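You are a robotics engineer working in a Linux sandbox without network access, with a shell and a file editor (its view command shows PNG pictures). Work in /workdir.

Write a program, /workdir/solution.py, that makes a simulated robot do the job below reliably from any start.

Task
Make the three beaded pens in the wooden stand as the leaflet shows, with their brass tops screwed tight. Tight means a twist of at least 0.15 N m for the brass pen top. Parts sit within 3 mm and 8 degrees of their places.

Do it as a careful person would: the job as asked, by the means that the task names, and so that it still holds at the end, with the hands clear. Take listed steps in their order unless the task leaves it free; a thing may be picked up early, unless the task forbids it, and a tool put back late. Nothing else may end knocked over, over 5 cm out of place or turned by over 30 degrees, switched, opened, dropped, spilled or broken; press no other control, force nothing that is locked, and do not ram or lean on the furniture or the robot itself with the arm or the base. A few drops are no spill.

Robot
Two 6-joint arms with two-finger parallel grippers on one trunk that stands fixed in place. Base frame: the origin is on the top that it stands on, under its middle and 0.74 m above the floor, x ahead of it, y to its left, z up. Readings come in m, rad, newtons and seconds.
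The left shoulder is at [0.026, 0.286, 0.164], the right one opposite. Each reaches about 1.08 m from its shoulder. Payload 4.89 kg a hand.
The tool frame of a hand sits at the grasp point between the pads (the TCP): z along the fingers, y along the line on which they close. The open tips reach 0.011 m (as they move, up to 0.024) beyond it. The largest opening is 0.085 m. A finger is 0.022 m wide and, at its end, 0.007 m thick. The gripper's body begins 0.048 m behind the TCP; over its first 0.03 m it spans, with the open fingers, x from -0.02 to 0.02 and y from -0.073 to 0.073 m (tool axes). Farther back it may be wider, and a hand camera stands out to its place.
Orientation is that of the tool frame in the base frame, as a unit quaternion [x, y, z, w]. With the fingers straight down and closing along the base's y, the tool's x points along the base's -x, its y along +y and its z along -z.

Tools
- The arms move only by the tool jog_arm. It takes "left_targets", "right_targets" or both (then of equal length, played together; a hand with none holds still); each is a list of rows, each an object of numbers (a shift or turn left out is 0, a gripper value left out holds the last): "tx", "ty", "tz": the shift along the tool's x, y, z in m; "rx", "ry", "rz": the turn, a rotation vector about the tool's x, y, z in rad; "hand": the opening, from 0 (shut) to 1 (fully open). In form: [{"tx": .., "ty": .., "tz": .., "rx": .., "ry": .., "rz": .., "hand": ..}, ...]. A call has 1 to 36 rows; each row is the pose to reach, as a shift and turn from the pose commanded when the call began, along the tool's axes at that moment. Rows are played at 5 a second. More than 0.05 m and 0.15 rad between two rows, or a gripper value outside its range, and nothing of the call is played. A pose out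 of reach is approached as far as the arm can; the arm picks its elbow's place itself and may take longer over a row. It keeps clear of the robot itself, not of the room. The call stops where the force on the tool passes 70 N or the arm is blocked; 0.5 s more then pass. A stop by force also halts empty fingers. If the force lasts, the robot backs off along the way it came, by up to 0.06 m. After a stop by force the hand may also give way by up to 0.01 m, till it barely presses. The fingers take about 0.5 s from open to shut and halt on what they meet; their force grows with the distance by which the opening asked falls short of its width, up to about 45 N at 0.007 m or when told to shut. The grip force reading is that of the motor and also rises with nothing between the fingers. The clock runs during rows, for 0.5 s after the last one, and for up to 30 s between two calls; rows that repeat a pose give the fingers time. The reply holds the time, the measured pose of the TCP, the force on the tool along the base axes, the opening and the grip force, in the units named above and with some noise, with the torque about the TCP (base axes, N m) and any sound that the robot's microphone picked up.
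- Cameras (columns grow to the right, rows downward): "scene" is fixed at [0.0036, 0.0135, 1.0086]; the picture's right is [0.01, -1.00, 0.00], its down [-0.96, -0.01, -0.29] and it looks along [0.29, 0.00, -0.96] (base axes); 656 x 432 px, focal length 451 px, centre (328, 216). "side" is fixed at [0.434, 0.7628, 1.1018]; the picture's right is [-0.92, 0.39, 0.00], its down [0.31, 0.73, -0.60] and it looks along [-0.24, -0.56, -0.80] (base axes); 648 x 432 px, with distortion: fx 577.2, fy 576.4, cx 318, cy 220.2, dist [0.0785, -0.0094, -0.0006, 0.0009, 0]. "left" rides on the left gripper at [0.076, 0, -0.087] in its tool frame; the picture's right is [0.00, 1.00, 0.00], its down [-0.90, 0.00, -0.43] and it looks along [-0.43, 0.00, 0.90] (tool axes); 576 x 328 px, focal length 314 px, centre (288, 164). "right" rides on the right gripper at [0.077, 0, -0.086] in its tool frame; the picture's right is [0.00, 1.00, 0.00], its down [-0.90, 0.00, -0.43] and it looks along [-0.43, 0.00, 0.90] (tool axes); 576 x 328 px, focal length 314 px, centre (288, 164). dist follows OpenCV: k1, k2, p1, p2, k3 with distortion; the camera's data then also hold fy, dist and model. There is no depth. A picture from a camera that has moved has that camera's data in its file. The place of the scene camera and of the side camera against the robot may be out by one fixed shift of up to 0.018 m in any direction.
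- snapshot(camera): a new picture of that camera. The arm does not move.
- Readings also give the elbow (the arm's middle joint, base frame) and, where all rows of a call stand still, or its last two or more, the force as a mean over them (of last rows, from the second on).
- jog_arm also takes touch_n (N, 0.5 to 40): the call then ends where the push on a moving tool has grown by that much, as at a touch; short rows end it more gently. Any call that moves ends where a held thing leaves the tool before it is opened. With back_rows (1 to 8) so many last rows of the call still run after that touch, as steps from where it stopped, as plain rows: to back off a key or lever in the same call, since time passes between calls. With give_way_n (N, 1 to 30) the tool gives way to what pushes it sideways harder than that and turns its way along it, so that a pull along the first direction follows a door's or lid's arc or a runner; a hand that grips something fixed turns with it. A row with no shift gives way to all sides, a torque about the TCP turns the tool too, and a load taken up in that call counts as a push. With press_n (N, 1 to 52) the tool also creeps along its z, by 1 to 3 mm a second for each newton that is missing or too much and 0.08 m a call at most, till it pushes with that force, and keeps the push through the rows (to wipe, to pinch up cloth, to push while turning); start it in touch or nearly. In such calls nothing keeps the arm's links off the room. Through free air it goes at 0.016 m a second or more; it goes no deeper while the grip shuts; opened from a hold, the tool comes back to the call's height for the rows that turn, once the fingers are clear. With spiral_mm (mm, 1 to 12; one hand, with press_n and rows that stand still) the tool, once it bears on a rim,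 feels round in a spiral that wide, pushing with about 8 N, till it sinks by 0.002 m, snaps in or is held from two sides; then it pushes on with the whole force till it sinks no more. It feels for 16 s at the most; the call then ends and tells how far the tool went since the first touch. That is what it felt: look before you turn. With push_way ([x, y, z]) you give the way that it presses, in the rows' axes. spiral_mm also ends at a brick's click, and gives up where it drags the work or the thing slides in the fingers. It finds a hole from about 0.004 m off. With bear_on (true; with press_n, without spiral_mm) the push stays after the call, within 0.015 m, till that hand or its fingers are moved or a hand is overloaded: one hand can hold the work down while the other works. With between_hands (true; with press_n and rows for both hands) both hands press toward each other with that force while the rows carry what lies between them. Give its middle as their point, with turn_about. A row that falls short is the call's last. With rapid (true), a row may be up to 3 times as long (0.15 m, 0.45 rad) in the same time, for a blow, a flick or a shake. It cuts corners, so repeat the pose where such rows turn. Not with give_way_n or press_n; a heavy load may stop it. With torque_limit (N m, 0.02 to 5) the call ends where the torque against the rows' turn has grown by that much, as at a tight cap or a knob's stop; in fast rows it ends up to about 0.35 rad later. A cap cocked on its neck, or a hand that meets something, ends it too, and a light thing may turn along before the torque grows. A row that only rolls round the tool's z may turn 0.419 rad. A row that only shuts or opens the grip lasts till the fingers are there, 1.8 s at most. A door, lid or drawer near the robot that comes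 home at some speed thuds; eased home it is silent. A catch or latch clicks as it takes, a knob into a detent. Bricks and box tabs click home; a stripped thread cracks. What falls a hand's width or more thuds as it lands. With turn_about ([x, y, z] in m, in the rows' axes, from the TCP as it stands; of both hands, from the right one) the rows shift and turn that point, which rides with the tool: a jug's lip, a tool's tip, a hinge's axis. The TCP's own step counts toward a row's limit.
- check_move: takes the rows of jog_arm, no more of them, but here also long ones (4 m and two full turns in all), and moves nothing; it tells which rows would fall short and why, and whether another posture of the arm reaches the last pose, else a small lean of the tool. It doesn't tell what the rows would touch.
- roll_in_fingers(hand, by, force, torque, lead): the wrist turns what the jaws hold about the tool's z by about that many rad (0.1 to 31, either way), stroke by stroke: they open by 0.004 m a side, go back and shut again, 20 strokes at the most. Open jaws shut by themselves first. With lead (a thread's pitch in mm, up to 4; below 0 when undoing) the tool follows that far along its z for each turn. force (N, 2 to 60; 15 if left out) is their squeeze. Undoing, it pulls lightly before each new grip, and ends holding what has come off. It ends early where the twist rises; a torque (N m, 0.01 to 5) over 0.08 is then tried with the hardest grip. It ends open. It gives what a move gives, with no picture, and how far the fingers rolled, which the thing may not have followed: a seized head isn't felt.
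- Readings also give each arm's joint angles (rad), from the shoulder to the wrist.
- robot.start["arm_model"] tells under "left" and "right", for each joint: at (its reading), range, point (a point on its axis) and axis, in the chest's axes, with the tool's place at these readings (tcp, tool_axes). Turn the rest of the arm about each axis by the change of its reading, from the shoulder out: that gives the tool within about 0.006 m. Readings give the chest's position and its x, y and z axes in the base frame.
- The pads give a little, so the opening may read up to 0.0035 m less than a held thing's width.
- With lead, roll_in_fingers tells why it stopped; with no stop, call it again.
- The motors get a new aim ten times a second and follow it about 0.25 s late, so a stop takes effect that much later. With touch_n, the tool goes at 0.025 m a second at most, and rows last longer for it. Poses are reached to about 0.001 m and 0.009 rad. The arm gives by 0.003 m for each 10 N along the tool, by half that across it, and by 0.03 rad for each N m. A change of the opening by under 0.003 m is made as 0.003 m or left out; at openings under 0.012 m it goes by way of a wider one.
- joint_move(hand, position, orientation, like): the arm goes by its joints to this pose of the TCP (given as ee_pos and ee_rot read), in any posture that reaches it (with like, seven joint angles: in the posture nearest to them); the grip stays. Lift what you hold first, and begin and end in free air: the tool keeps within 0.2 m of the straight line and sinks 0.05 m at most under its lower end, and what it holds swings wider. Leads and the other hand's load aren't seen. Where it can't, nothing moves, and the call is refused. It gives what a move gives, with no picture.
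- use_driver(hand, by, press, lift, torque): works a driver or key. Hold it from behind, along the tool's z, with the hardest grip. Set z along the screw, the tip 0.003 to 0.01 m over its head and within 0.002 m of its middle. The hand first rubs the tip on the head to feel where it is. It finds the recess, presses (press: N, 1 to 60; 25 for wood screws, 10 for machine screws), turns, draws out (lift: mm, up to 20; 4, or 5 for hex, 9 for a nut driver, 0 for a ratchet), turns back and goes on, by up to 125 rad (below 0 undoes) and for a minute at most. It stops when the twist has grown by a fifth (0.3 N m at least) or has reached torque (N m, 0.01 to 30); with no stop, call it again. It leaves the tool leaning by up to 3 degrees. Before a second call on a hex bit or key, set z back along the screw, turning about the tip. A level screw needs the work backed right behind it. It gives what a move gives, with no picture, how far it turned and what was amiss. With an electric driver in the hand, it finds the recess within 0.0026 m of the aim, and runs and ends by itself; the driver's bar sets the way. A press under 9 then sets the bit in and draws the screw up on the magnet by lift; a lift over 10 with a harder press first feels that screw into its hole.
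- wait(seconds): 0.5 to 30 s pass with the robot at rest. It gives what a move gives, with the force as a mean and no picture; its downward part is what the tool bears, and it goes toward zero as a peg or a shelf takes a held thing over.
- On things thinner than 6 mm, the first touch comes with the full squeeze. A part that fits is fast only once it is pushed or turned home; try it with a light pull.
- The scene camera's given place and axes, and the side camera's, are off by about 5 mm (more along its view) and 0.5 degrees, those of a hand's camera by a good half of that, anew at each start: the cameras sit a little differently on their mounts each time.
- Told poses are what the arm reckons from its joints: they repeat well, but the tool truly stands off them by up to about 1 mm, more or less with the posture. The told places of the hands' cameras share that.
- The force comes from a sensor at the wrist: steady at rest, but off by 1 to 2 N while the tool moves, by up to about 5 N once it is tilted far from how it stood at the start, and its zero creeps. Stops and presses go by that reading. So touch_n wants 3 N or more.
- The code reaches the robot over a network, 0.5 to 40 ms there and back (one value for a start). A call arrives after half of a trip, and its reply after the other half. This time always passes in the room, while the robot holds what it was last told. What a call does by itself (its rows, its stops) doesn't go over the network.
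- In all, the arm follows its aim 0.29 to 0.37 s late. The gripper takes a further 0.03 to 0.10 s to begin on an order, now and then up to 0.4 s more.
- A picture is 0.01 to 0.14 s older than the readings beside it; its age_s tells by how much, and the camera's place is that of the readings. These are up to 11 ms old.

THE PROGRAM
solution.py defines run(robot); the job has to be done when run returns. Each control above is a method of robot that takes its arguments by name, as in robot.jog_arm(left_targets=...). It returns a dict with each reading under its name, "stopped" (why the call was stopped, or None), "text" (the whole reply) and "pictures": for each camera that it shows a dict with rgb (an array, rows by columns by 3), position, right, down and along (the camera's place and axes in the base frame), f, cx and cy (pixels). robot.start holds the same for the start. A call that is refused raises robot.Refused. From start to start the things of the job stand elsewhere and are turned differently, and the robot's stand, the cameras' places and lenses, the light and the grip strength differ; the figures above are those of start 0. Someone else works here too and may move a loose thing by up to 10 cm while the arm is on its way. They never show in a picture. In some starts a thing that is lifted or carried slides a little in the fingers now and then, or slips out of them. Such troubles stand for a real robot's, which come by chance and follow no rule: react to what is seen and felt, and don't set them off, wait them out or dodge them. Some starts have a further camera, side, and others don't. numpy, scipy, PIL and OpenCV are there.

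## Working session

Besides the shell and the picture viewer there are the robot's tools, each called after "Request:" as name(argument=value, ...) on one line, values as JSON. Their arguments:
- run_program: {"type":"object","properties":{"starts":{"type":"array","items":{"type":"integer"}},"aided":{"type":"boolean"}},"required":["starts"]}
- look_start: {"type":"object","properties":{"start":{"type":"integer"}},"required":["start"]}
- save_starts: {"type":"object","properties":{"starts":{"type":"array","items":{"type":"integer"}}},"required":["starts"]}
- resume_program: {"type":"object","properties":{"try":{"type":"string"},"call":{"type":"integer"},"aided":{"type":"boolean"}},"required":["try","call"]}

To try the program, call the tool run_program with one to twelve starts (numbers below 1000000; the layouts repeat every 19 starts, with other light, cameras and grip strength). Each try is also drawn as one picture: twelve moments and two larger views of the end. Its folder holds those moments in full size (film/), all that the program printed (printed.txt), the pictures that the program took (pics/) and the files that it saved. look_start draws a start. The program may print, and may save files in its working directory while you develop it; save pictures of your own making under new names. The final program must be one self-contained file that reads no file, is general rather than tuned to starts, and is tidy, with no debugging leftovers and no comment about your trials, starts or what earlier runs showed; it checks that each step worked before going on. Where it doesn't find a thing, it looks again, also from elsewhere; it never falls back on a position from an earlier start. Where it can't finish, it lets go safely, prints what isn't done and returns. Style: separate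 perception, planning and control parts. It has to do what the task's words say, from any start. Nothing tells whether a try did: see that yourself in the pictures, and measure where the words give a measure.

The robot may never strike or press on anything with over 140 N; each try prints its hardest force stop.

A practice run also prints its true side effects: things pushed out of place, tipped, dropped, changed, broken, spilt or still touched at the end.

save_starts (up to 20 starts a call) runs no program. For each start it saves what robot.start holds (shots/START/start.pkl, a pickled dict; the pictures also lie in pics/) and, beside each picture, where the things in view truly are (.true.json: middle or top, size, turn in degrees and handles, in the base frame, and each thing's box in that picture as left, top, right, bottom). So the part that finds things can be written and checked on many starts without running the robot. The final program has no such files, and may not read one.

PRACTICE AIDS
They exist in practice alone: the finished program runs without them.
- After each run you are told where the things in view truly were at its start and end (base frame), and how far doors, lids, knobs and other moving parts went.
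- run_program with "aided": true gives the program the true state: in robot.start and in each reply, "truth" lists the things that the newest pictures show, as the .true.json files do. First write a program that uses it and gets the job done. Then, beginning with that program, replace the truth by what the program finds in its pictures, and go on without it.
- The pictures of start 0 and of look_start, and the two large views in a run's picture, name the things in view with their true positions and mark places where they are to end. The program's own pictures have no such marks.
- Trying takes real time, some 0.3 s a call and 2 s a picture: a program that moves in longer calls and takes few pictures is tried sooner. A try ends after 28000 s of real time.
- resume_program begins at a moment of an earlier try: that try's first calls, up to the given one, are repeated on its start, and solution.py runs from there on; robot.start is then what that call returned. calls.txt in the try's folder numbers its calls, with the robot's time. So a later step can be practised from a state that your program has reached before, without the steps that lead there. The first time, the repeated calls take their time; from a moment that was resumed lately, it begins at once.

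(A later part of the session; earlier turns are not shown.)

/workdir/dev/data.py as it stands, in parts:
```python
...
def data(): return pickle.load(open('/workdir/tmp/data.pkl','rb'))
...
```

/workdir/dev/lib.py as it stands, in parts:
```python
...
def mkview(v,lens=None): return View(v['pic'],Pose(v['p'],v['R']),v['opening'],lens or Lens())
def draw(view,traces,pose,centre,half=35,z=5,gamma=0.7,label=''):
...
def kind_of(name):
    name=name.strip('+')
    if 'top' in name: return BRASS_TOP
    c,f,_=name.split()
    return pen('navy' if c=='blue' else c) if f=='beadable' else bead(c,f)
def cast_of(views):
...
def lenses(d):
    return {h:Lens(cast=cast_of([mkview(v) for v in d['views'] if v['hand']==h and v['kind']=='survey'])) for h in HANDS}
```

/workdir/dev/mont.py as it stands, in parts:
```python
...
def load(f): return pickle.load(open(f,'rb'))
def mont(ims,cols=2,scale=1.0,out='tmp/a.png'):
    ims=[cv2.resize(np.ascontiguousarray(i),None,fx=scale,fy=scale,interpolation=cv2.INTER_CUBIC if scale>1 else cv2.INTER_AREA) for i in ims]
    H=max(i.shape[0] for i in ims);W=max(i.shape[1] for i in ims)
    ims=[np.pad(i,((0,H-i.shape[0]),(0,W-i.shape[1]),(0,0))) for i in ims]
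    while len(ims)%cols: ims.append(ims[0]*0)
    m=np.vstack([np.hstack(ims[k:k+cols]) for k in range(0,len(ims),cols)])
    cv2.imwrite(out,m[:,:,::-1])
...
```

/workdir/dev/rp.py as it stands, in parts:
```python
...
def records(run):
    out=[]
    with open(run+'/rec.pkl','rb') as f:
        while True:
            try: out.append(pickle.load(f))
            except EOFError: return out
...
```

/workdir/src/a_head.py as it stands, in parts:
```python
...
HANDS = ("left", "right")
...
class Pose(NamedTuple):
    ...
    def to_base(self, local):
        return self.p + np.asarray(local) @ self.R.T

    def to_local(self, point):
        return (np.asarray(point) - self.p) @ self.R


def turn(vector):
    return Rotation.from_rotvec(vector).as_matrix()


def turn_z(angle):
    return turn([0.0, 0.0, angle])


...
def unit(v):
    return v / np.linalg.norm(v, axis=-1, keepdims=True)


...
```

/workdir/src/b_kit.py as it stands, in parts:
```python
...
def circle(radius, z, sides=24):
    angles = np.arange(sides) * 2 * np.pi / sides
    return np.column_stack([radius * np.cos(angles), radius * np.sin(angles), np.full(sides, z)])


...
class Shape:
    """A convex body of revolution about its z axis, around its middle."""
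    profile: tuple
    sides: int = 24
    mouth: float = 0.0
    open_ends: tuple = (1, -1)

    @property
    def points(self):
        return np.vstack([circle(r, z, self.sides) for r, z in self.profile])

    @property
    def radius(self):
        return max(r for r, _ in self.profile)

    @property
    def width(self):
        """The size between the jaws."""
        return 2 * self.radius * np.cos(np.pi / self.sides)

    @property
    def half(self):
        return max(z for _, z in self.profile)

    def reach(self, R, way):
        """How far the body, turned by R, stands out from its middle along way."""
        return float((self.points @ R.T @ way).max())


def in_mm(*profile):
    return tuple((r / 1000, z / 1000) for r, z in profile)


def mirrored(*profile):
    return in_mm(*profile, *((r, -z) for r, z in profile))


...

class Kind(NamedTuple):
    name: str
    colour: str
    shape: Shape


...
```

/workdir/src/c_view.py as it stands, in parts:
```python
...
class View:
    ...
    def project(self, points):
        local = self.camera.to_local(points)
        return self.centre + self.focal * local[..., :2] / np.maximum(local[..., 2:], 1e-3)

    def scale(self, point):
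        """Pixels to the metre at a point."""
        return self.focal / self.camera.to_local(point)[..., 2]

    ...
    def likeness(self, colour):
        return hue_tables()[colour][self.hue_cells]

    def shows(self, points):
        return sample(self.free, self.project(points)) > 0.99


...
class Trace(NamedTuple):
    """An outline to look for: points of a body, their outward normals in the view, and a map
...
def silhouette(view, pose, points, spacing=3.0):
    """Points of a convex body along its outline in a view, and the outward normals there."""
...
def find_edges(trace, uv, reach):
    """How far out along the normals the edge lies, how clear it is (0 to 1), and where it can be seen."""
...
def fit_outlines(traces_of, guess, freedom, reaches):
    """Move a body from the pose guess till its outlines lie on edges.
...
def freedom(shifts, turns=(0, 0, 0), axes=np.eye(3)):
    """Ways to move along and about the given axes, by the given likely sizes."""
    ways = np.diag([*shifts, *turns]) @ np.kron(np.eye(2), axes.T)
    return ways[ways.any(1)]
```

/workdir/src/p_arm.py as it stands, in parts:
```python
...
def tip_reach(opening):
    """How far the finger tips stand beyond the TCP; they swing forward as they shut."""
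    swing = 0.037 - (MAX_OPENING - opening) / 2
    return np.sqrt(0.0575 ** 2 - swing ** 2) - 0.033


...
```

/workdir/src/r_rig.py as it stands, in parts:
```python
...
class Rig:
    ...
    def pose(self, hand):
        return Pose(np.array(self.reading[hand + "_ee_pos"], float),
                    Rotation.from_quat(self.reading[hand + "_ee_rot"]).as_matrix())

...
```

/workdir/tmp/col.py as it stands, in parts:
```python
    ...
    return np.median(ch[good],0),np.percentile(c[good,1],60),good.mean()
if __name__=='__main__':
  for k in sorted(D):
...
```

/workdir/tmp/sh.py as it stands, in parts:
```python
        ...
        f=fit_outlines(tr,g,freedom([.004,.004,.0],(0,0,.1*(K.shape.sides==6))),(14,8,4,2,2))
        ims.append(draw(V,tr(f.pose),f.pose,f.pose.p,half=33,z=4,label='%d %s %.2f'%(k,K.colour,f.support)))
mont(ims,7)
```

View /workdir/tmp/a.png

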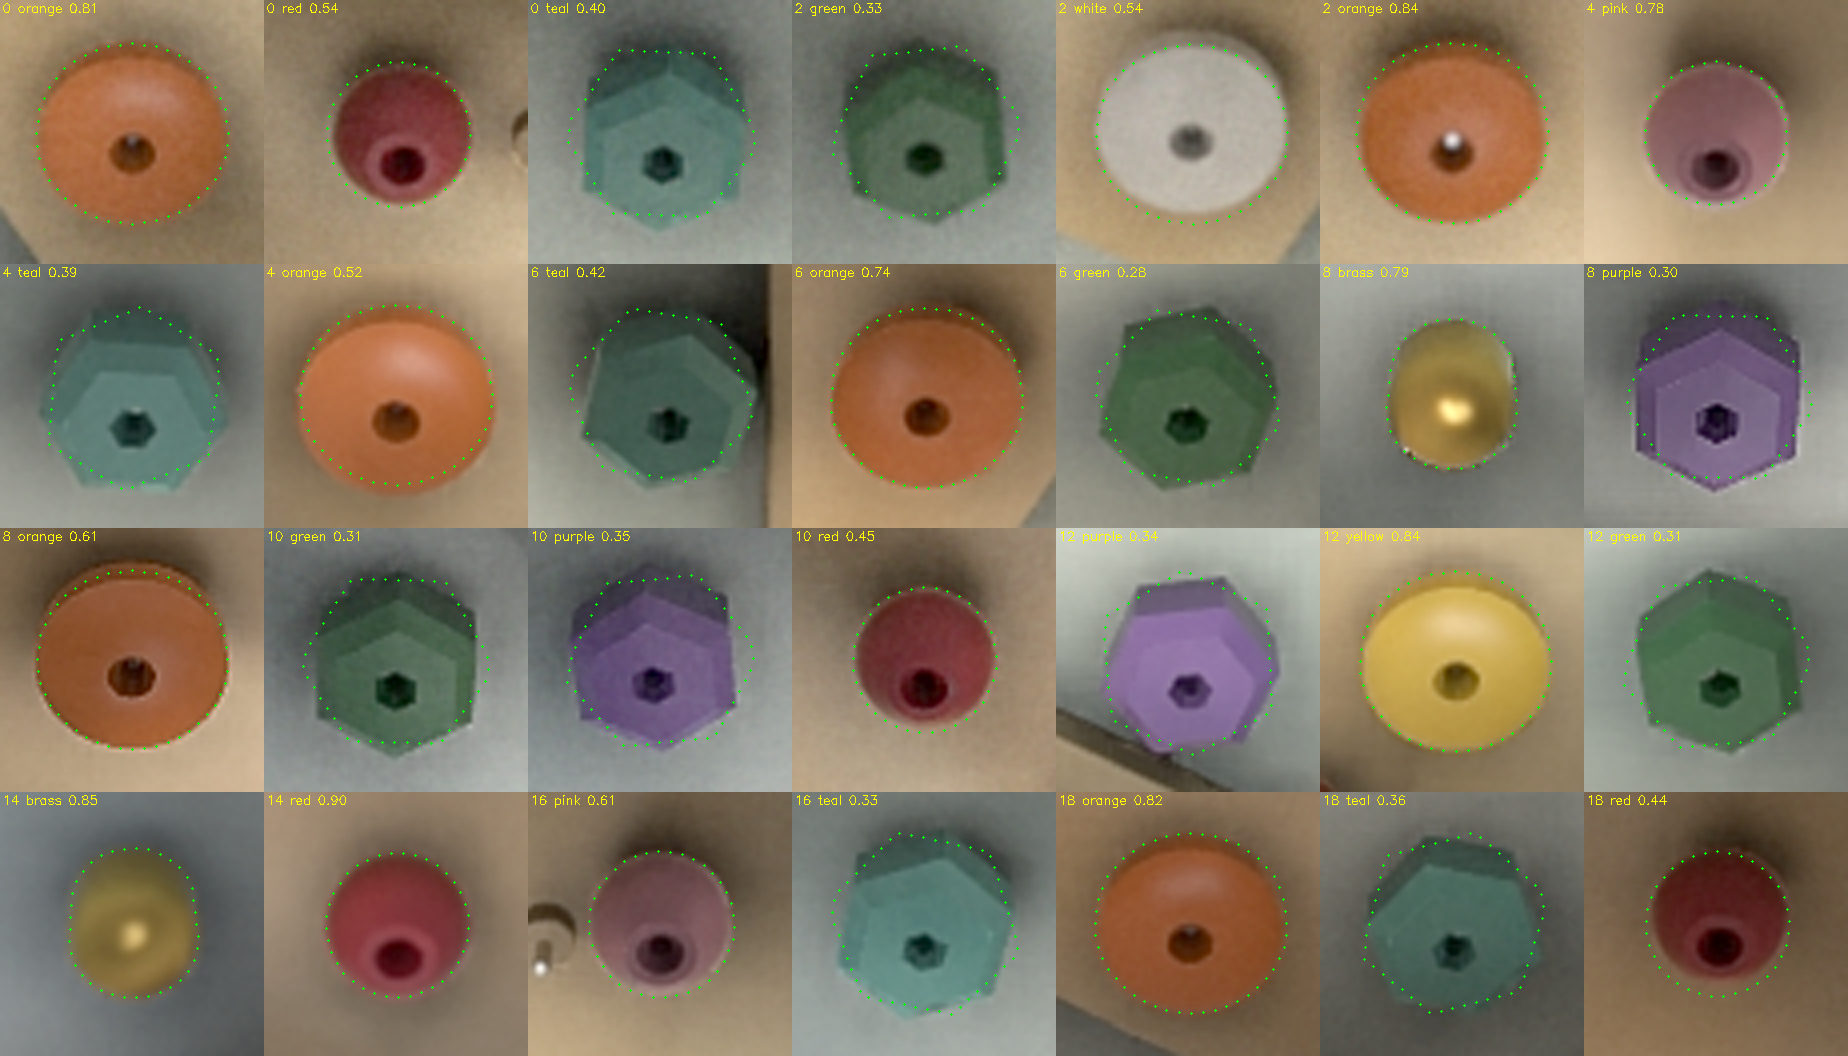

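```bash
cd /workdir && cat >> dev/lib.py <<'E'
def darkness(view,size=15):
    b=cv2.GaussianBlur(view.rgb.sum(-1),(0,0),0.6)+10
    return np.clip(1.6*(1-b/cv2.morphologyEx(b,cv2.MORPH_CLOSE,cv2.getStructuringElement(cv2.MORPH_ELLIPSE,(size,size)))),0,1)
def edgepts(t,pose,reach=2):
    uv=t.view.project(pose.to_base(t.points)); o,c,s=find_edges(t,uv,reach)
    return (uv+o[:,None]*t.normals)[c>0.2]
def hulldist(V,pose,pts,E):
    h=cv2.convexHull(V.project(pose.to_base(pts)).astype(np.float32),returnPoints=False)[:,0]
    uv=V.project(pose.to_base(pts))[h]; s=np.roll(uv,-1,0)-uv; ok=np.linalg.norm(s,axis=1)>1e-6
    n=unit(s[ok])[:,::-1]*[1,-1]
    return (E@n.T-(uv[ok]*n).sum(1)).max(1)
E
cat > tmp/sh2.py <<'E'
import sys; sys.path.insert(0,'dev')
from lib import *
from scipy.sparse import lil_matrix
D=data()
M={'round':(lambda a:Shape(mirrored((a[0],0),(a[1],3.1),(a[2],5.8),(a[3],8.0)),mouth=a[4]/1000),[9,8.4,6.9,4.7,3.1],{0:9.0}),
   'disc':(lambda a:Shape(mirrored((a[0],a[1]),(a[2],4.2),(a[3],5.0)),mouth=a[4]/1000),[12,2.5,8,4,2.7],{0:12.}),
   'faceted':(lambda a:Shape(mirrored((a[0],a[1]),(a[2],7.0)),sides=6,mouth=a[3]/1000),[11.55,4,8,2.9],{0:11.55}),
   'top':(lambda a:Shape(in_mm((a[0],-8.25),(a[1],a[2]),(a[3],a[4]),(a[5],6.8),(a[6],8.25)),mouth=a[7]/1000,open_ends=(-1,)),[6,8,-6.3,8,4,6,3,2.7],{1:8.})}
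for form,(mk,a0,fix) in M.items():
  a=np.array(a0,float)
  for it in range(2):
    S=mk(a); obs=[]; ims=[]
    for k in D:
        L=lenses(D[k])
        for v in D[k]['views']:
            if v['kind']!='close' or form not in v['name']: continue
            t=D[k]['T'][v['name']]
            if t['tilt'] not in (0,180) and not (form=='top' and t['tilt']==87): continue
            K=kind_of(v['name']); V=mkview(v,L[v['hand']]); ins=V.likeness(K.colour); dk=darkness(V)
            def tr(pose,hole=True):
                out=[Trace(V,*silhouette(V,pose,S.points),ins)]
                for e in S.open_ends:
                    if hole and e*pose.R[:,2]@unit(V.camera.p-pose.p)>0.3: out.append(Trace(V,*silhouette(V,pose,circle(S.mouth,e*S.half,S.sides),1.5),dk))
                return out
            Rs=[turn_z(np.radians(t['yaw']+90))]
            if form=='top' and t['tilt']: Rs=[turn_z(y)@turn([np.radians(t['tilt']),0,0]) for y in np.arange(12)*np.pi/6]
            fs=[]
            for R in Rs:
                tl=.1*(t['tilt']==87)
                f=fit_outlines(lambda p:tr(p,False),Pose(np.array(t['centre']),R),freedom([.004,.004,.002],(0,0,.1*(S.sides==6)+tl)),(14,8,4))
                fs.append(fit_outlines(tr,f.pose,freedom([.002,.002,.002],(0,0,.1*(S.sides==6)+tl)),(3,2,2)))
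            f=max(fs,key=lambda f:f.support)
            T=tr(f.pose); obs.append((V,f.pose,[edgepts(x,f.pose) for x in T],np.array(t['centre'])))
            ims.append(draw(V,T,f.pose,f.pose.p,half=33,z=4,label='%d %s %.2f'%(k,K.colour,f.support)))
    def res(x):
        S=mk(x[:len(a)]); out=[]; P=S.points
        for i,(V,p,E,c) in enumerate(obs):
            y=x[len(a)+4*i:][:4]; q=Pose(p.p+y[:3]/1000,turn_z(y[3]/20)@p.R)
            r=[hulldist(V,q,P,E[0])]
            if len(E)>1: r.append(hulldist(V,q,circle(S.mouth,np.sign(q.R[2,2]+(S.open_ends==(-1,))*-2)*S.half,S.sides),E[1]) if len(E[1]) else [])
            out.append(np.concatenate(r+[[(q.p[2]-c[2])*1000/2/2,y[3]*.1]]))
        out.append((x[:len(a)]-a0)*0.3)
        return out
    x0=np.r_[a,np.zeros(4*len(obs))]; r0=res(x0); J=lil_matrix((sum(map(len,r0)),len(x0))); J[:,:len(a)]=1; o=0
    for i,r in enumerate(r0[:-1]): J[o:o+len(r),len(a)+4*i:len(a)+4*i+4]=1; o+=len(r)
    s=least_squares(lambda x:np.concatenate(res(x)),x0,jac_sparsity=J,loss='soft_l1',f_scale=.4,max_nfev=25)
    a=s.x[:len(a)]; print(form,len(obs),a.round(2),np.median(np.abs(s.fun)).round(3),flush=True)
  M[form]=ims[:14]
mont(sum([M[f] for f in ('round','disc','faceted','top')],[])[::2],7)
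E
time python3 tmp/sh2.py
```

```text
round 28 [8.73 8.01 6.26 4.7  2.73] 0.17
round 28 [8.68 7.95 6.2  4.7  2.71] 0.17
disc 28 [11.95  2.32  8.    4.    2.74] 0.161
disc 28 [11.97  2.29  8.    4.    2.75] 0.163
faceted 44 [11.2   4.43  8.    2.7 ] 0.126
faceted 44 [11.18  4.45  8.    2.69] 0.126
top 14 [ 6.15  7.66 -6.71  7.81  3.66  6.05  2.9   2.73] 0.156
top 14 [ 6.15  7.64 -6.71  7.83  3.51  6.11  2.95  2.73] 0.144
real	0m28.281s
user	0m27.697s
sys	0m0.748s
```

View /workdir/tmp/a.png

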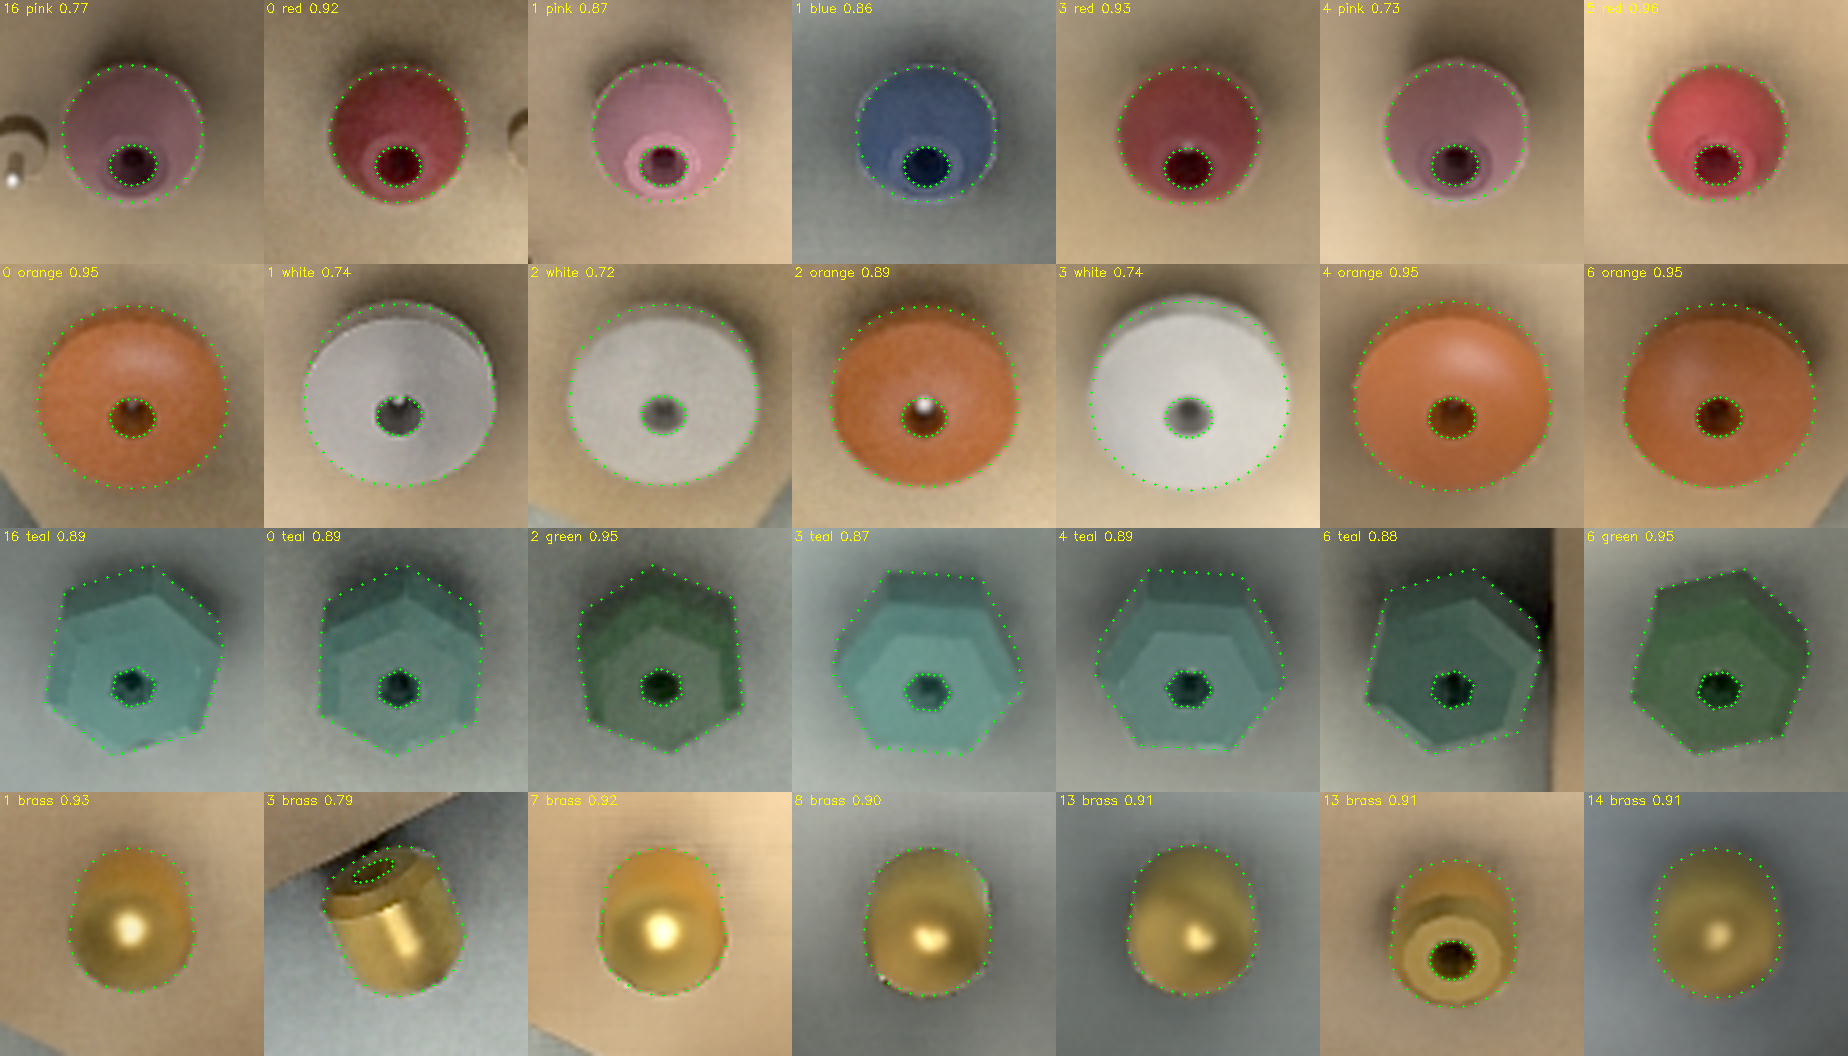

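```bash
cd /workdir && python3 - <<'E'
import re
s=open('src/b_kit.py').read()
a=s.index('ROUND = '); b=s.index('class Kind')
s=s[:a]+'''ROUND = Shape(mirrored((8.7, 0.3), (7.95, 3.1), (6.2, 5.8), (4.0, 8.0)), width=0.018)
DISC = Shape(mirrored((12.0, 2.3), (8.0, 4.2), (4.0, 5.0)), width=0.024)
FACETED = Shape(mirrored((11.2, 4.45), (8.0, 7.0)), width=0.020, sides=6)
TOP = Shape(in_mm((6.15, -8.25), (7.65, -6.7), (7.85, 3.5), (6.1, 6.8), (2.95, 8.25)), width=0.016, open_ends=(-1,))
BARREL = Shape(in_mm((5.0, -44.0), (5.0, 44.0)), width=0.010, open_ends=())
MOUTH_RADIUS = 0.0027


'''+s[b:]
s=s.replace('''    sides: int = 24
    mouth: float = 0.0
''','''    width: float
    sides: int = 24
''').replace('''    @property
    def width(self):
        """The size between the jaws."""
        return 2 * self.radius * np.cos(np.pi / self.sides)

''','')
open('src/b_kit.py','w').write(s)
E
cat > tmp/cal2.py <<'E'
import sys,pickle; sys.path.insert(0,'dev')
from lib import *
from scipy.sparse import lil_matrix
D=data()
# geometry (mm): dg, end z at x=0, end curvature, far x, side tip z, side back z, side inner y, side outer y
G0=np.array([0,-0.3,0.012,-11,-2.2,-39,1.4,7.6])
def edges(G,opening=.0853):
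    gap,tip=opening/2*1000+G[0],tip_reach(opening)*1000
    P=[];T=[];O=[];I=[]
    def add(pts,t,o):
        for s in (1,-1):
            P.append(np.array(pts)*[1,s,1]); T.append(np.tile(np.array(t)*[1,s,1],(len(pts),1))); O.append(np.tile(np.array(o)*[1,s,1],(len(pts),1))); I.extend([len(P)-1]*len(pts))
    x=np.linspace(7,-6,7); add(np.c_[x,0*x+gap,tip+G[1]-G[2]*x*x],(1,0,0),(0,-1,0))
    z=np.linspace(-6,-24,7); add(np.c_[0*z+G[3],0*z+gap,tip+z],(0,0,1),(0,-1,0))
    y=np.linspace(1.5,6,4); add(np.c_[0*y+11,gap+y,0*y+tip+G[4]],(0,1,0),(0,0,1))
    y=np.linspace(2.5,6,4); add(np.c_[0*y+11,gap+y,0*y+tip+G[5]],(0,1,0),(0,0,1))
    z=np.linspace(-6,-36,8); add(np.c_[0*z+11,0*z+gap+G[6],tip+z],(0,0,1),(0,1,0))
    z=np.linspace(-22,-36,5); add(np.c_[0*z+11,0*z+gap+G[7],tip+z],(0,0,1),(0,-1,0))
    return np.vstack(P)/1000,np.vstack(T),np.vstack(O),np.array(I)//2
def toolview(v):
    V=mkview(v); V.camera=Pose(V.hand.to_local(V.camera.p),V.hand.R.T@V.camera.R); return V
def dark(view):
    b=cv2.GaussianBlur(view.rgb.mean(-1),(0,0),.7); return np.clip(2*(1-b/cv2.dilate(b,np.ones((7,7)))),0,1)
def finger_obs(vs,G,ims=None):
    P,Q,O,I=edges(G); dk=[dark(v) for v in vs]
    def traces(pose):
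        out=[]
        for v,d in zip(vs,dk):
            u=v.project(pose.to_base(P)); t=unit(v.project(pose.to_base(P+1e-4*Q))-u); n=t[:,::-1]*[1,-1]
            n*=np.sign(((v.project(pose.to_base(P+1e-4*O))-u)*n).sum(1))[:,None]
            out.append(Trace(v,P,n,d,False))
        return out
    f=fit_outlines(traces,Pose(np.zeros(3),np.eye(3)),freedom([.003]*3,[.005]*3),(20,12,6,4,3))
    out=[]
    for t in traces(f.pose):
        uv=t.view.project(f.pose.to_base(P)); o,c,s=find_edges(t,uv,3); out.append((t.view.camera,uv+o[:,None]*t.normals,t.normals,np.minimum(c/.4,1)*s))
    if ims is not None: ims.append(draw(vs[0],traces(f.pose),f.pose,np.array([0,.043,-.005]),half=55,z=4,label='%.2f'%f.support))
    return out
def part_traces(V,K):
    ins=V.likeness(K.colour); dk=darkness(V); S=K.shape
    def tr(pose,hole=True):
        out=[Trace(V,*silhouette(V,pose,S.points),ins)]
        for e in S.open_ends:
            if hole and V.scale(pose.p)>1500 and e*pose.R[:,2]@unit(V.camera.p-pose.p)>0.3: out.append(Trace(V,*silhouette(V,pose,circle(MOUTH_RADIUS,e*S.half,S.sides),1.5),dk))
        return out
    return tr
if __name__=='__main__':
  C={}; ims=[]
  for k in D:
    L=lenses(D[k])
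    for h in HANDS:
        raw=[v for v in D[k]['views'] if v['hand']==h and v['kind']!='leaflet']
        fo=finger_obs([toolview(v) for v in raw],G0,ims); lm=[]
        for v in raw:
            V=mkview(v,L[h])
            for n,t in D[k]['T'].items():
                if 'stand' in n or 'beadable' in n or t['tilt'] not in (0,180): continue
                c=np.array(t['centre']); K=kind_of(n)
                c[2]=min((0,.008,.013),key=lambda z:abs(z+K.shape.half-c[2]))+K.shape.half
                if V.camera.to_local(c)[2]<.05 or not V.shows(c+circle(.016,0,8)).all() or (K.colour=='white' and v['kind']!='close'): continue
                tr=part_traces(V,K); R=turn_z(np.radians(t['yaw']+90))@turn([np.radians(t['tilt']),0,0])
                s=V.scale(c)
                f=fit_outlines(lambda p:tr(p,False),Pose(c,R),freedom([.004,.004,.002],axes=V.camera.R),(14,8,4) if s>1200 else (6,4,2))
                f=fit_outlines(tr,f.pose,freedom([.002,.002,.002],axes=V.camera.R),(2,2))
                if f.support>0.6: lm.append((n,c,V.hand,V.camera,V.project(f.pose.p),s))
        C[k,h]=(fo,lm); print(k,h,len(lm),end='; ')
  pickle.dump({k:([(tuple(a),b,c,d) for a,b,c,d in fo],[(n,c,tuple(H),tuple(cam),uv,s) for n,c,H,cam,uv,s in lm]) for k,(fo,lm) in C.items()},open('tmp/cal.pkl','wb'))
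  mont(ims[:12],4)
E
time python3 tmp/cal2.py
```

```text
16 left 25; 16 right 1; 0 left 36; 0 right 8; 1 left 37; 1 right 7; 2 left 31; 2 right 6; 3 left 34; 3 right 6; 4 left 34; 4 right 7; 5 left 26; 5 right 5; 6 left 31; 6 right 7; 7 left 31; 7 right 9; 8 left 33; 8 right 4; 10 left 42; 10 right 6; 11 left 26; 11 right 9; 12 left 34; 12 right 8; 13 left 39; 13 right 8; 14 left 30; 14 right 4; 15 left 32; 15 right 8; 17 left 37; 17 right 7; 18 left 34; 18 right 9; 9 left 28; 9 right 7; 
real	0m17.917s
user	0m17.863s
sys	0m0.244s
```

View /workdir/tmp/a.png

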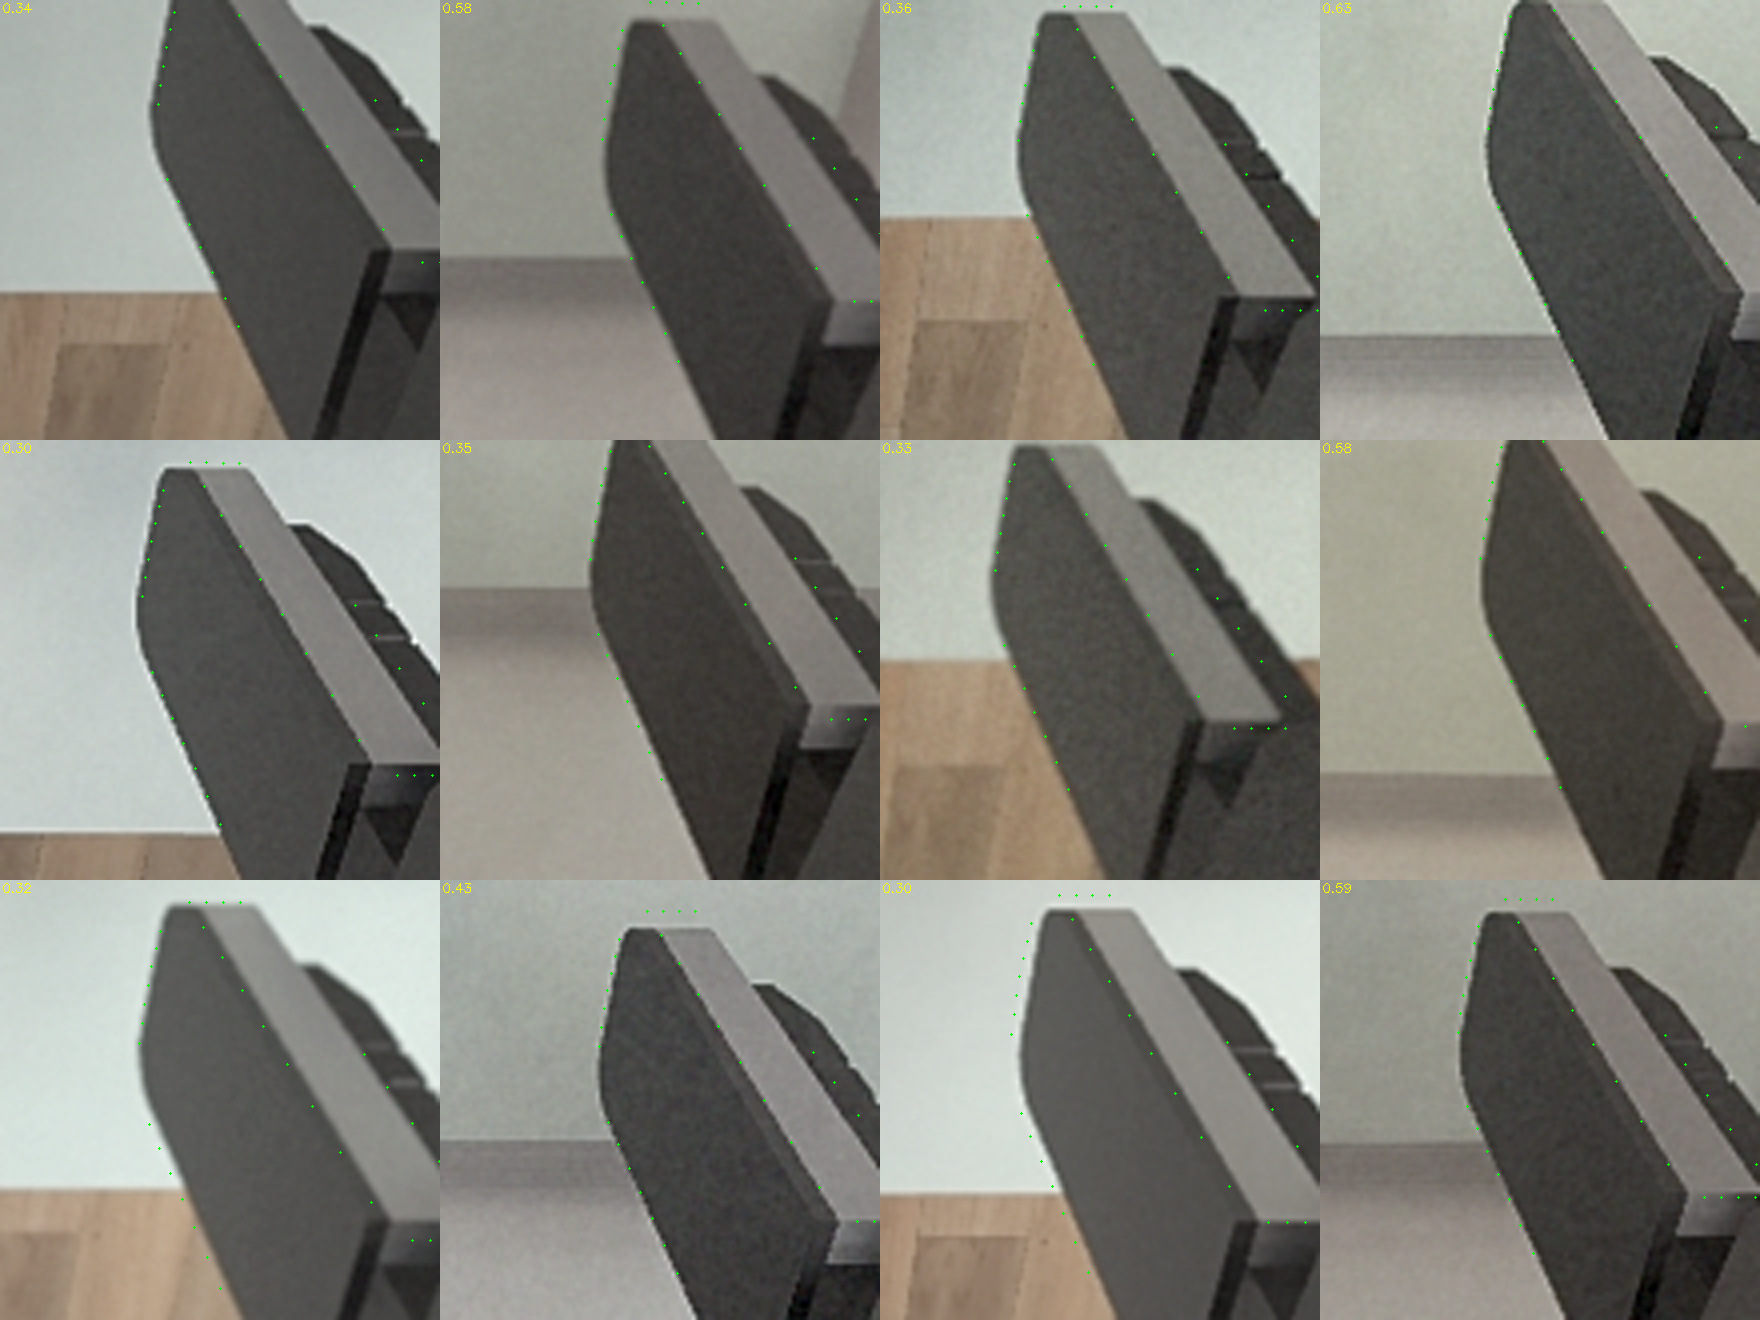

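```bash
cd /workdir && sed -i 's/^G0=.*/G0=np.loadtxt("tmp\/G.txt")/' tmp/cal2.py && echo "0 -0.3 0.012 -11 -3.3 -38 1.3 6.3" > tmp/G.txt && cat > tmp/cal3.py <<'E'
import sys,pickle; sys.path.insert(0,'dev'); sys.path.insert(0,'tmp')
from cal2 import *
C=pickle.load(open('tmp/cal.pkl','rb')); keys=list(C)
def prj(cam,P): l=cam.to_local(P); return np.array([287.5,163.5])+313.9*l[...,:2]/l[...,2:]
def fres(G,s,fo):
    P=edges(G)[0]; r=[]
    for cam,uv,n,w in fo:
        cam=Pose(cam[0]+s[:3]/1000,turn(s[3:]/300)@cam[1]); r.append(((prj(cam,P)-uv)*n).sum(1)*w)
    return np.array(r)
def lres(s,lm,off):
    r=[]
    for n,c,H,cam,uv,sc in lm:
        cam=Pose(cam[0]+H[1]@s[:3]/1000,turn(H[1]@s[3:]/300)@cam[1]); r.append((prj(cam,c+off/1000)-uv)/sc*1000)
    return np.array(r).reshape(-1,2)
def res(x):
    G=x[:8]; out=[]
    for i,k in enumerate(keys):
        s=x[8+9*i:][:9]; fo,lm=C[k]
        out.append(np.r_[fres(G,s[:6],fo).ravel()/np.sqrt(len(fo))*1.5,lres(s[:6],lm,s[6:]).ravel()*1.2,s[:3]/2.5,s[3:6]/1.5,s[6:]/.6])
    return out
x0=np.r_[G0,np.zeros(9*len(keys))]; r0=res(x0); J=lil_matrix((sum(map(len,r0)),len(x0))); J[:,:8]=1; o=0
for i,r in enumerate(r0): J[o:o+len(r),8+9*i:17+9*i]=1; o+=len(r)
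s=least_squares(lambda x:np.concatenate(res(x)),x0,jac_sparsity=J,loss='soft_l1',f_scale=1,max_nfev=30,x_scale='jac')
G=s.x[:8]; S=s.x[8:].reshape(-1,9); print(G.round(3)); print(S.mean(0).round(2),S.std(0).round(2)); np.savetxt('tmp/G.txt',G); pickle.dump(dict(zip(keys,S)),open('tmp/S.pkl','wb'))
I=edges(G)[3]
for h in HANDS:
    R=np.vstack([fres(G,S[i,:6],C[k][0]) for i,k in enumerate(keys) if k[1]==h])
    print(h,[(round(np.mean(R[:,I==j]),2),round(np.std(R[:,I==j]),2)) for j in range(6)])
L=np.vstack([np.c_[lres(S[i,:6],C[k][1],S[i,6:]),[l[5] for l in C[k][1]]] for i,k in enumerate(keys)])
print('close',L[L[:,2]>1500,:2].std(0),L[L[:,2]>1500,:2].mean(0),'far',L[L[:,2]<1500,:2].std(0))
E
python3 tmp/cal2.py >/dev/null; python3 tmp/cal3.py; python3 tmp/cal2.py >/dev/null; python3 tmp/cal3.py
```

```text
[ 2.6170e+00  6.0070e+00  3.0000e-03 -1.5625e+01 -2.7320e+00 -3.6938e+01
 -7.3800e-01  4.4530e+00]
[ 0.72  0.33 -0.58 -0.01 -0.53  0.23  0.02 -0.11 -0.03] [2.18 1.81 3.03 0.98 0.87 0.95 0.42 0.47 0.16]
left [(np.float64(0.0), np.float64(1.13)), (np.float64(0.03), np.float64(1.18)), (np.float64(0.06), np.float64(1.23)), (np.float64(-0.02), np.float64(1.32)), (np.float64(-0.01), np.float64(1.37)), (np.float64(-0.06), np.float64(1.43))]
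right [(np.float64(0.01), np.float64(0.89)), (np.float64(-0.06), np.float64(0.78)), (np.float64(-0.37), np.float64(1.38)), (np.float64(0.08), np.float64(0.86)), (np.float64(0.02), np.float64(0.78)), (np.float64(0.03), np.float64(0.81))]
close [0.31470174 0.27018614] [-0.03610052  0.13132172] far [0.26707098 0.34192146]
[ 2.8300e+00  6.5150e+00  1.2000e-02 -1.6141e+01 -3.0390e+00 -3.6905e+01
 -9.8300e-01  4.2120e+00]
[ 0.67  0.31 -0.57  0.04 -0.51  0.16  0.02 -0.11 -0.02] [2.17 1.8  3.03 0.98 0.84 0.96 0.43 0.38 0.16]
left [(np.float64(-0.01), np.float64(1.14)), (np.float64(0.01), np.float64(1.24)), (np.float64(0.18), np.float64(1.31)), (np.float64(-0.07), np.float64(1.05)), (np.float64(0.0), np.float64(1.38)), (np.float64(0.01), np.float64(1.43))]
right [(np.float64(-0.01), np.float64(0.98)), (np.float64(-0.05), np.float64(0.82)), (np.float64(-0.12), np.float64(1.19)), (np.float64(-0.01), np.float64(0.81)), (np.float64(-0.01), np.float64(0.77)), (np.float64(0.01), np.float64(0.81))]
close [0.31131705 0.27679244] [-0.03368918  0.11372922] far [0.28223585 0.339692  ]
```

View /workdir/tmp/a.png

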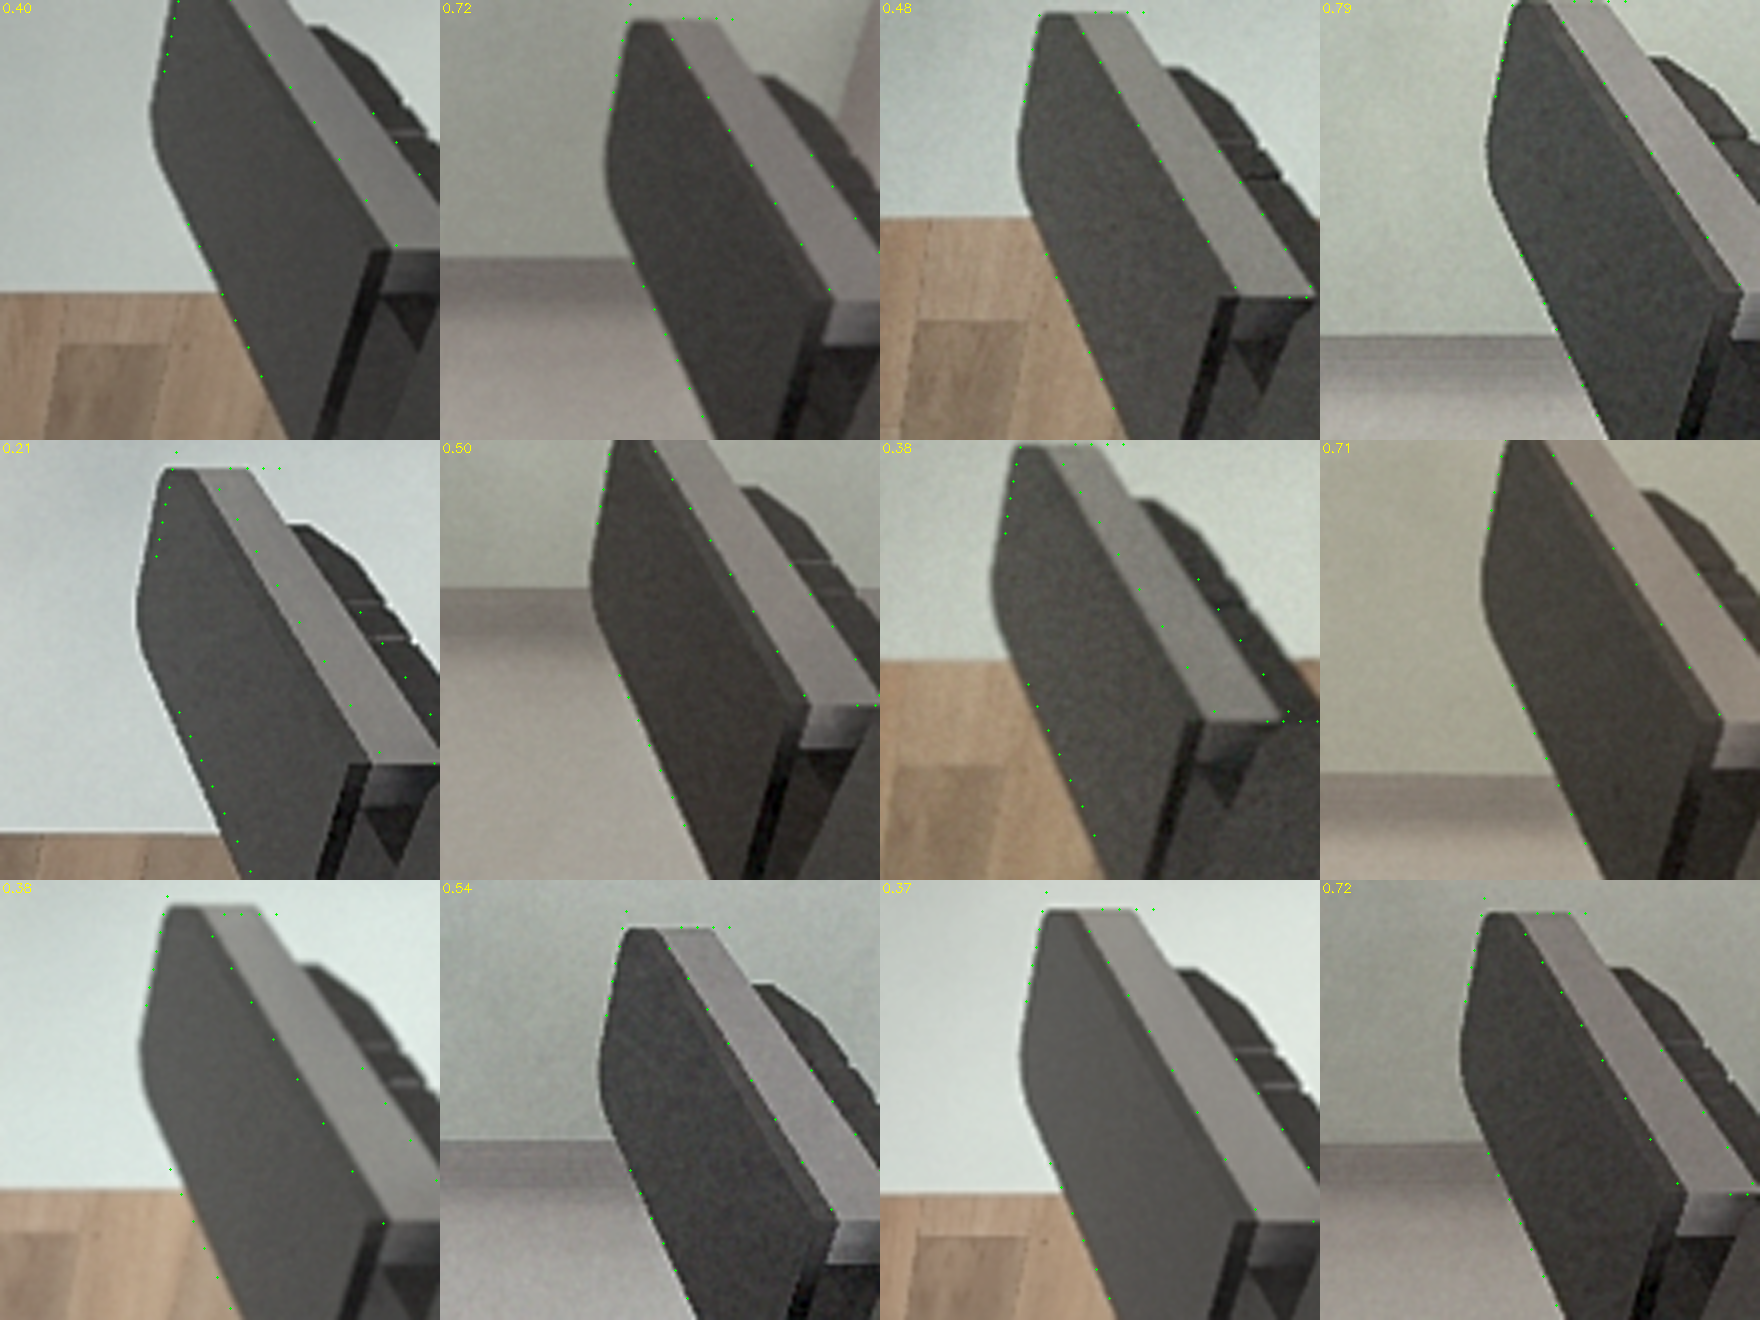

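```bash
cd /workdir && python3 - <<'E'
import sys,pickle; sys.path.insert(0,'dev')
from lib import *
np.set_printoptions(suppress=True,precision=5,linewidth=150)
for k in (0,3,11):
    s=pickle.load(open(f'shots/{k}/start.pkl','rb'))
    for h in HANDS:
        H=Pose(np.array(s[h+'_ee_pos']),Rotation.from_quat(s[h+'_ee_rot']).as_matrix()); p=s['pictures'][h]
        print(k,h,H.to_local(p['position']),np.array(p['along'])@H.R,np.array(p['right'])@H.R,p['f'])
D=data()
for v in D[0]['views']:
    H=Pose(v['p'],v['R']); p=v['pic']; print(v['kind'],H.to_local(p['position']),p['along']@H.R,p['right']@H.R,p['age_s'],v['opening'])
r=records('runs/015_start0')
print([ (n,round(rep['time'],2)) for n,kw,rep in r[:22] if 'time' in rep])
print(r[8][2]['text'][:300]); print([x[2]['text'] for x in r if x[0]=='snapshot'][0])
E
```

```text
0 left [ 0.0761 -0.0009 -0.0865] [-0.4307  0.0017  0.9024] [ 0.0012  1.     -0.0013] 313.9
0 right [ 0.0766 -0.0014 -0.087 ] [-0.4309  0.0016  0.9023] [ 0.0003  1.     -0.0016] 313.9
3 left [ 0.07583 -0.0009  -0.08665] [-0.4305  -0.0004   0.90256] [0.0005 1.     0.0006] 313.9
3 right [ 0.0759 -0.0014 -0.0872] [-0.431  -0.0005  0.9023] [-0.0004  1.      0.0004] 313.9
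11 left [ 0.0767   0.00015 -0.0867 ] [-0.4307   0.00206  0.9025 ] [ 0.0009  1.     -0.0018] 313.9
11 right [ 0.07663  0.0008  -0.08685] [-0.4311   0.0015   0.90226] [-0.      1.     -0.0017] 313.9
survey [ 0.07693 -0.00014 -0.08653] [-0.43118  0.0003   0.90224] [0.00244 1.      0.00088] 0.034 0.0853
survey [ 0.07714 -0.00035 -0.08648] [-0.43095  0.00066  0.90239] [ 0.00081  1.      -0.00033] 0.043 0.0853
survey [ 0.07695 -0.00012 -0.08648] [-0.43067  0.00052  0.90259] [-0.00005  1.00002 -0.00066] 0.022 0.0853
leaflet [ 0.07673 -0.001   -0.08621] [-0.43176  0.0024   0.90203] [ 0.00013  1.      -0.0025 ] 0.039 0.0853
close [ 0.07724 -0.00012 -0.08632] [-0.4331   0.00016  0.90137] [ 0.0001   1.00002 -0.00013] 0.027 0.0853
close [ 0.07701  0.00029 -0.08658] [-0.43122 -0.00035  0.90215] [-0.00026  0.99997  0.00019] 0.031 0.0853
close [ 0.07599  0.0006  -0.08659] [-0.42948 -0.00044  0.9031 ] [0.00107 0.99999 0.00105] 0.044 0.0853
close [ 0.07541 -0.00005 -0.08643] [-0.42932  0.00068  0.90324] [ 0.00098  0.99995 -0.00026] 0.024 0.0853
close [ 0.0755   0.00056 -0.08674] [-0.42841 -0.0006   0.90352] [-0.0002   1.00007  0.0006 ] 0.047 0.0853
close [ 0.07571 -0.00045 -0.08663] [-0.42974  0.00111  0.90294] [ 0.00191  1.00003 -0.00036] 0.027 0.0853
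survey [ 0.0753  -0.00014 -0.0868 ] [-0.42901  0.00083  0.90331] [ 0.00077  1.00001 -0.00057] 0.024 0.0853
survey [ 0.0753   0.00009 -0.0872 ] [-0.4285  -0.00079  0.9035 ] [-0.00017  1.       0.0008 ] 0.036 0.0853
survey [ 0.0753  -0.00016 -0.0871 ] [-0.4283   0.00127  0.9037 ] [-0.00027  1.      -0.00153] 0.038 0.0853
[('start', 0.0), ('jog_arm', 1.6), ('jog_arm', 3.3), ('jog_arm', 6.2), ('jog_arm', 8.7), ('jog_arm', 12.6), ('jog_arm', 15.0), ('jog_arm', 17.3), ('jog_arm', 21.3), ('jog_arm', 24.7)]
time: 12.6
left_ee_pos: [0.3107, 0.3795, 0.3201]
left_ee_rot: [-0.706, 0.708, 0.001, 0.002]
left_contact_force: [0.0, 0.1, 0.3]
left_torque: [-0.02, 0.02, 0.0]
left_opening: 0.0853
left_finger_force: 0.0
left_joint angles: [-0.393, -0.689, 0.0, 2.08, 1.395, 1.574, 1.176]
left_elbow: [-0.1869, 0.31, 
taken
```

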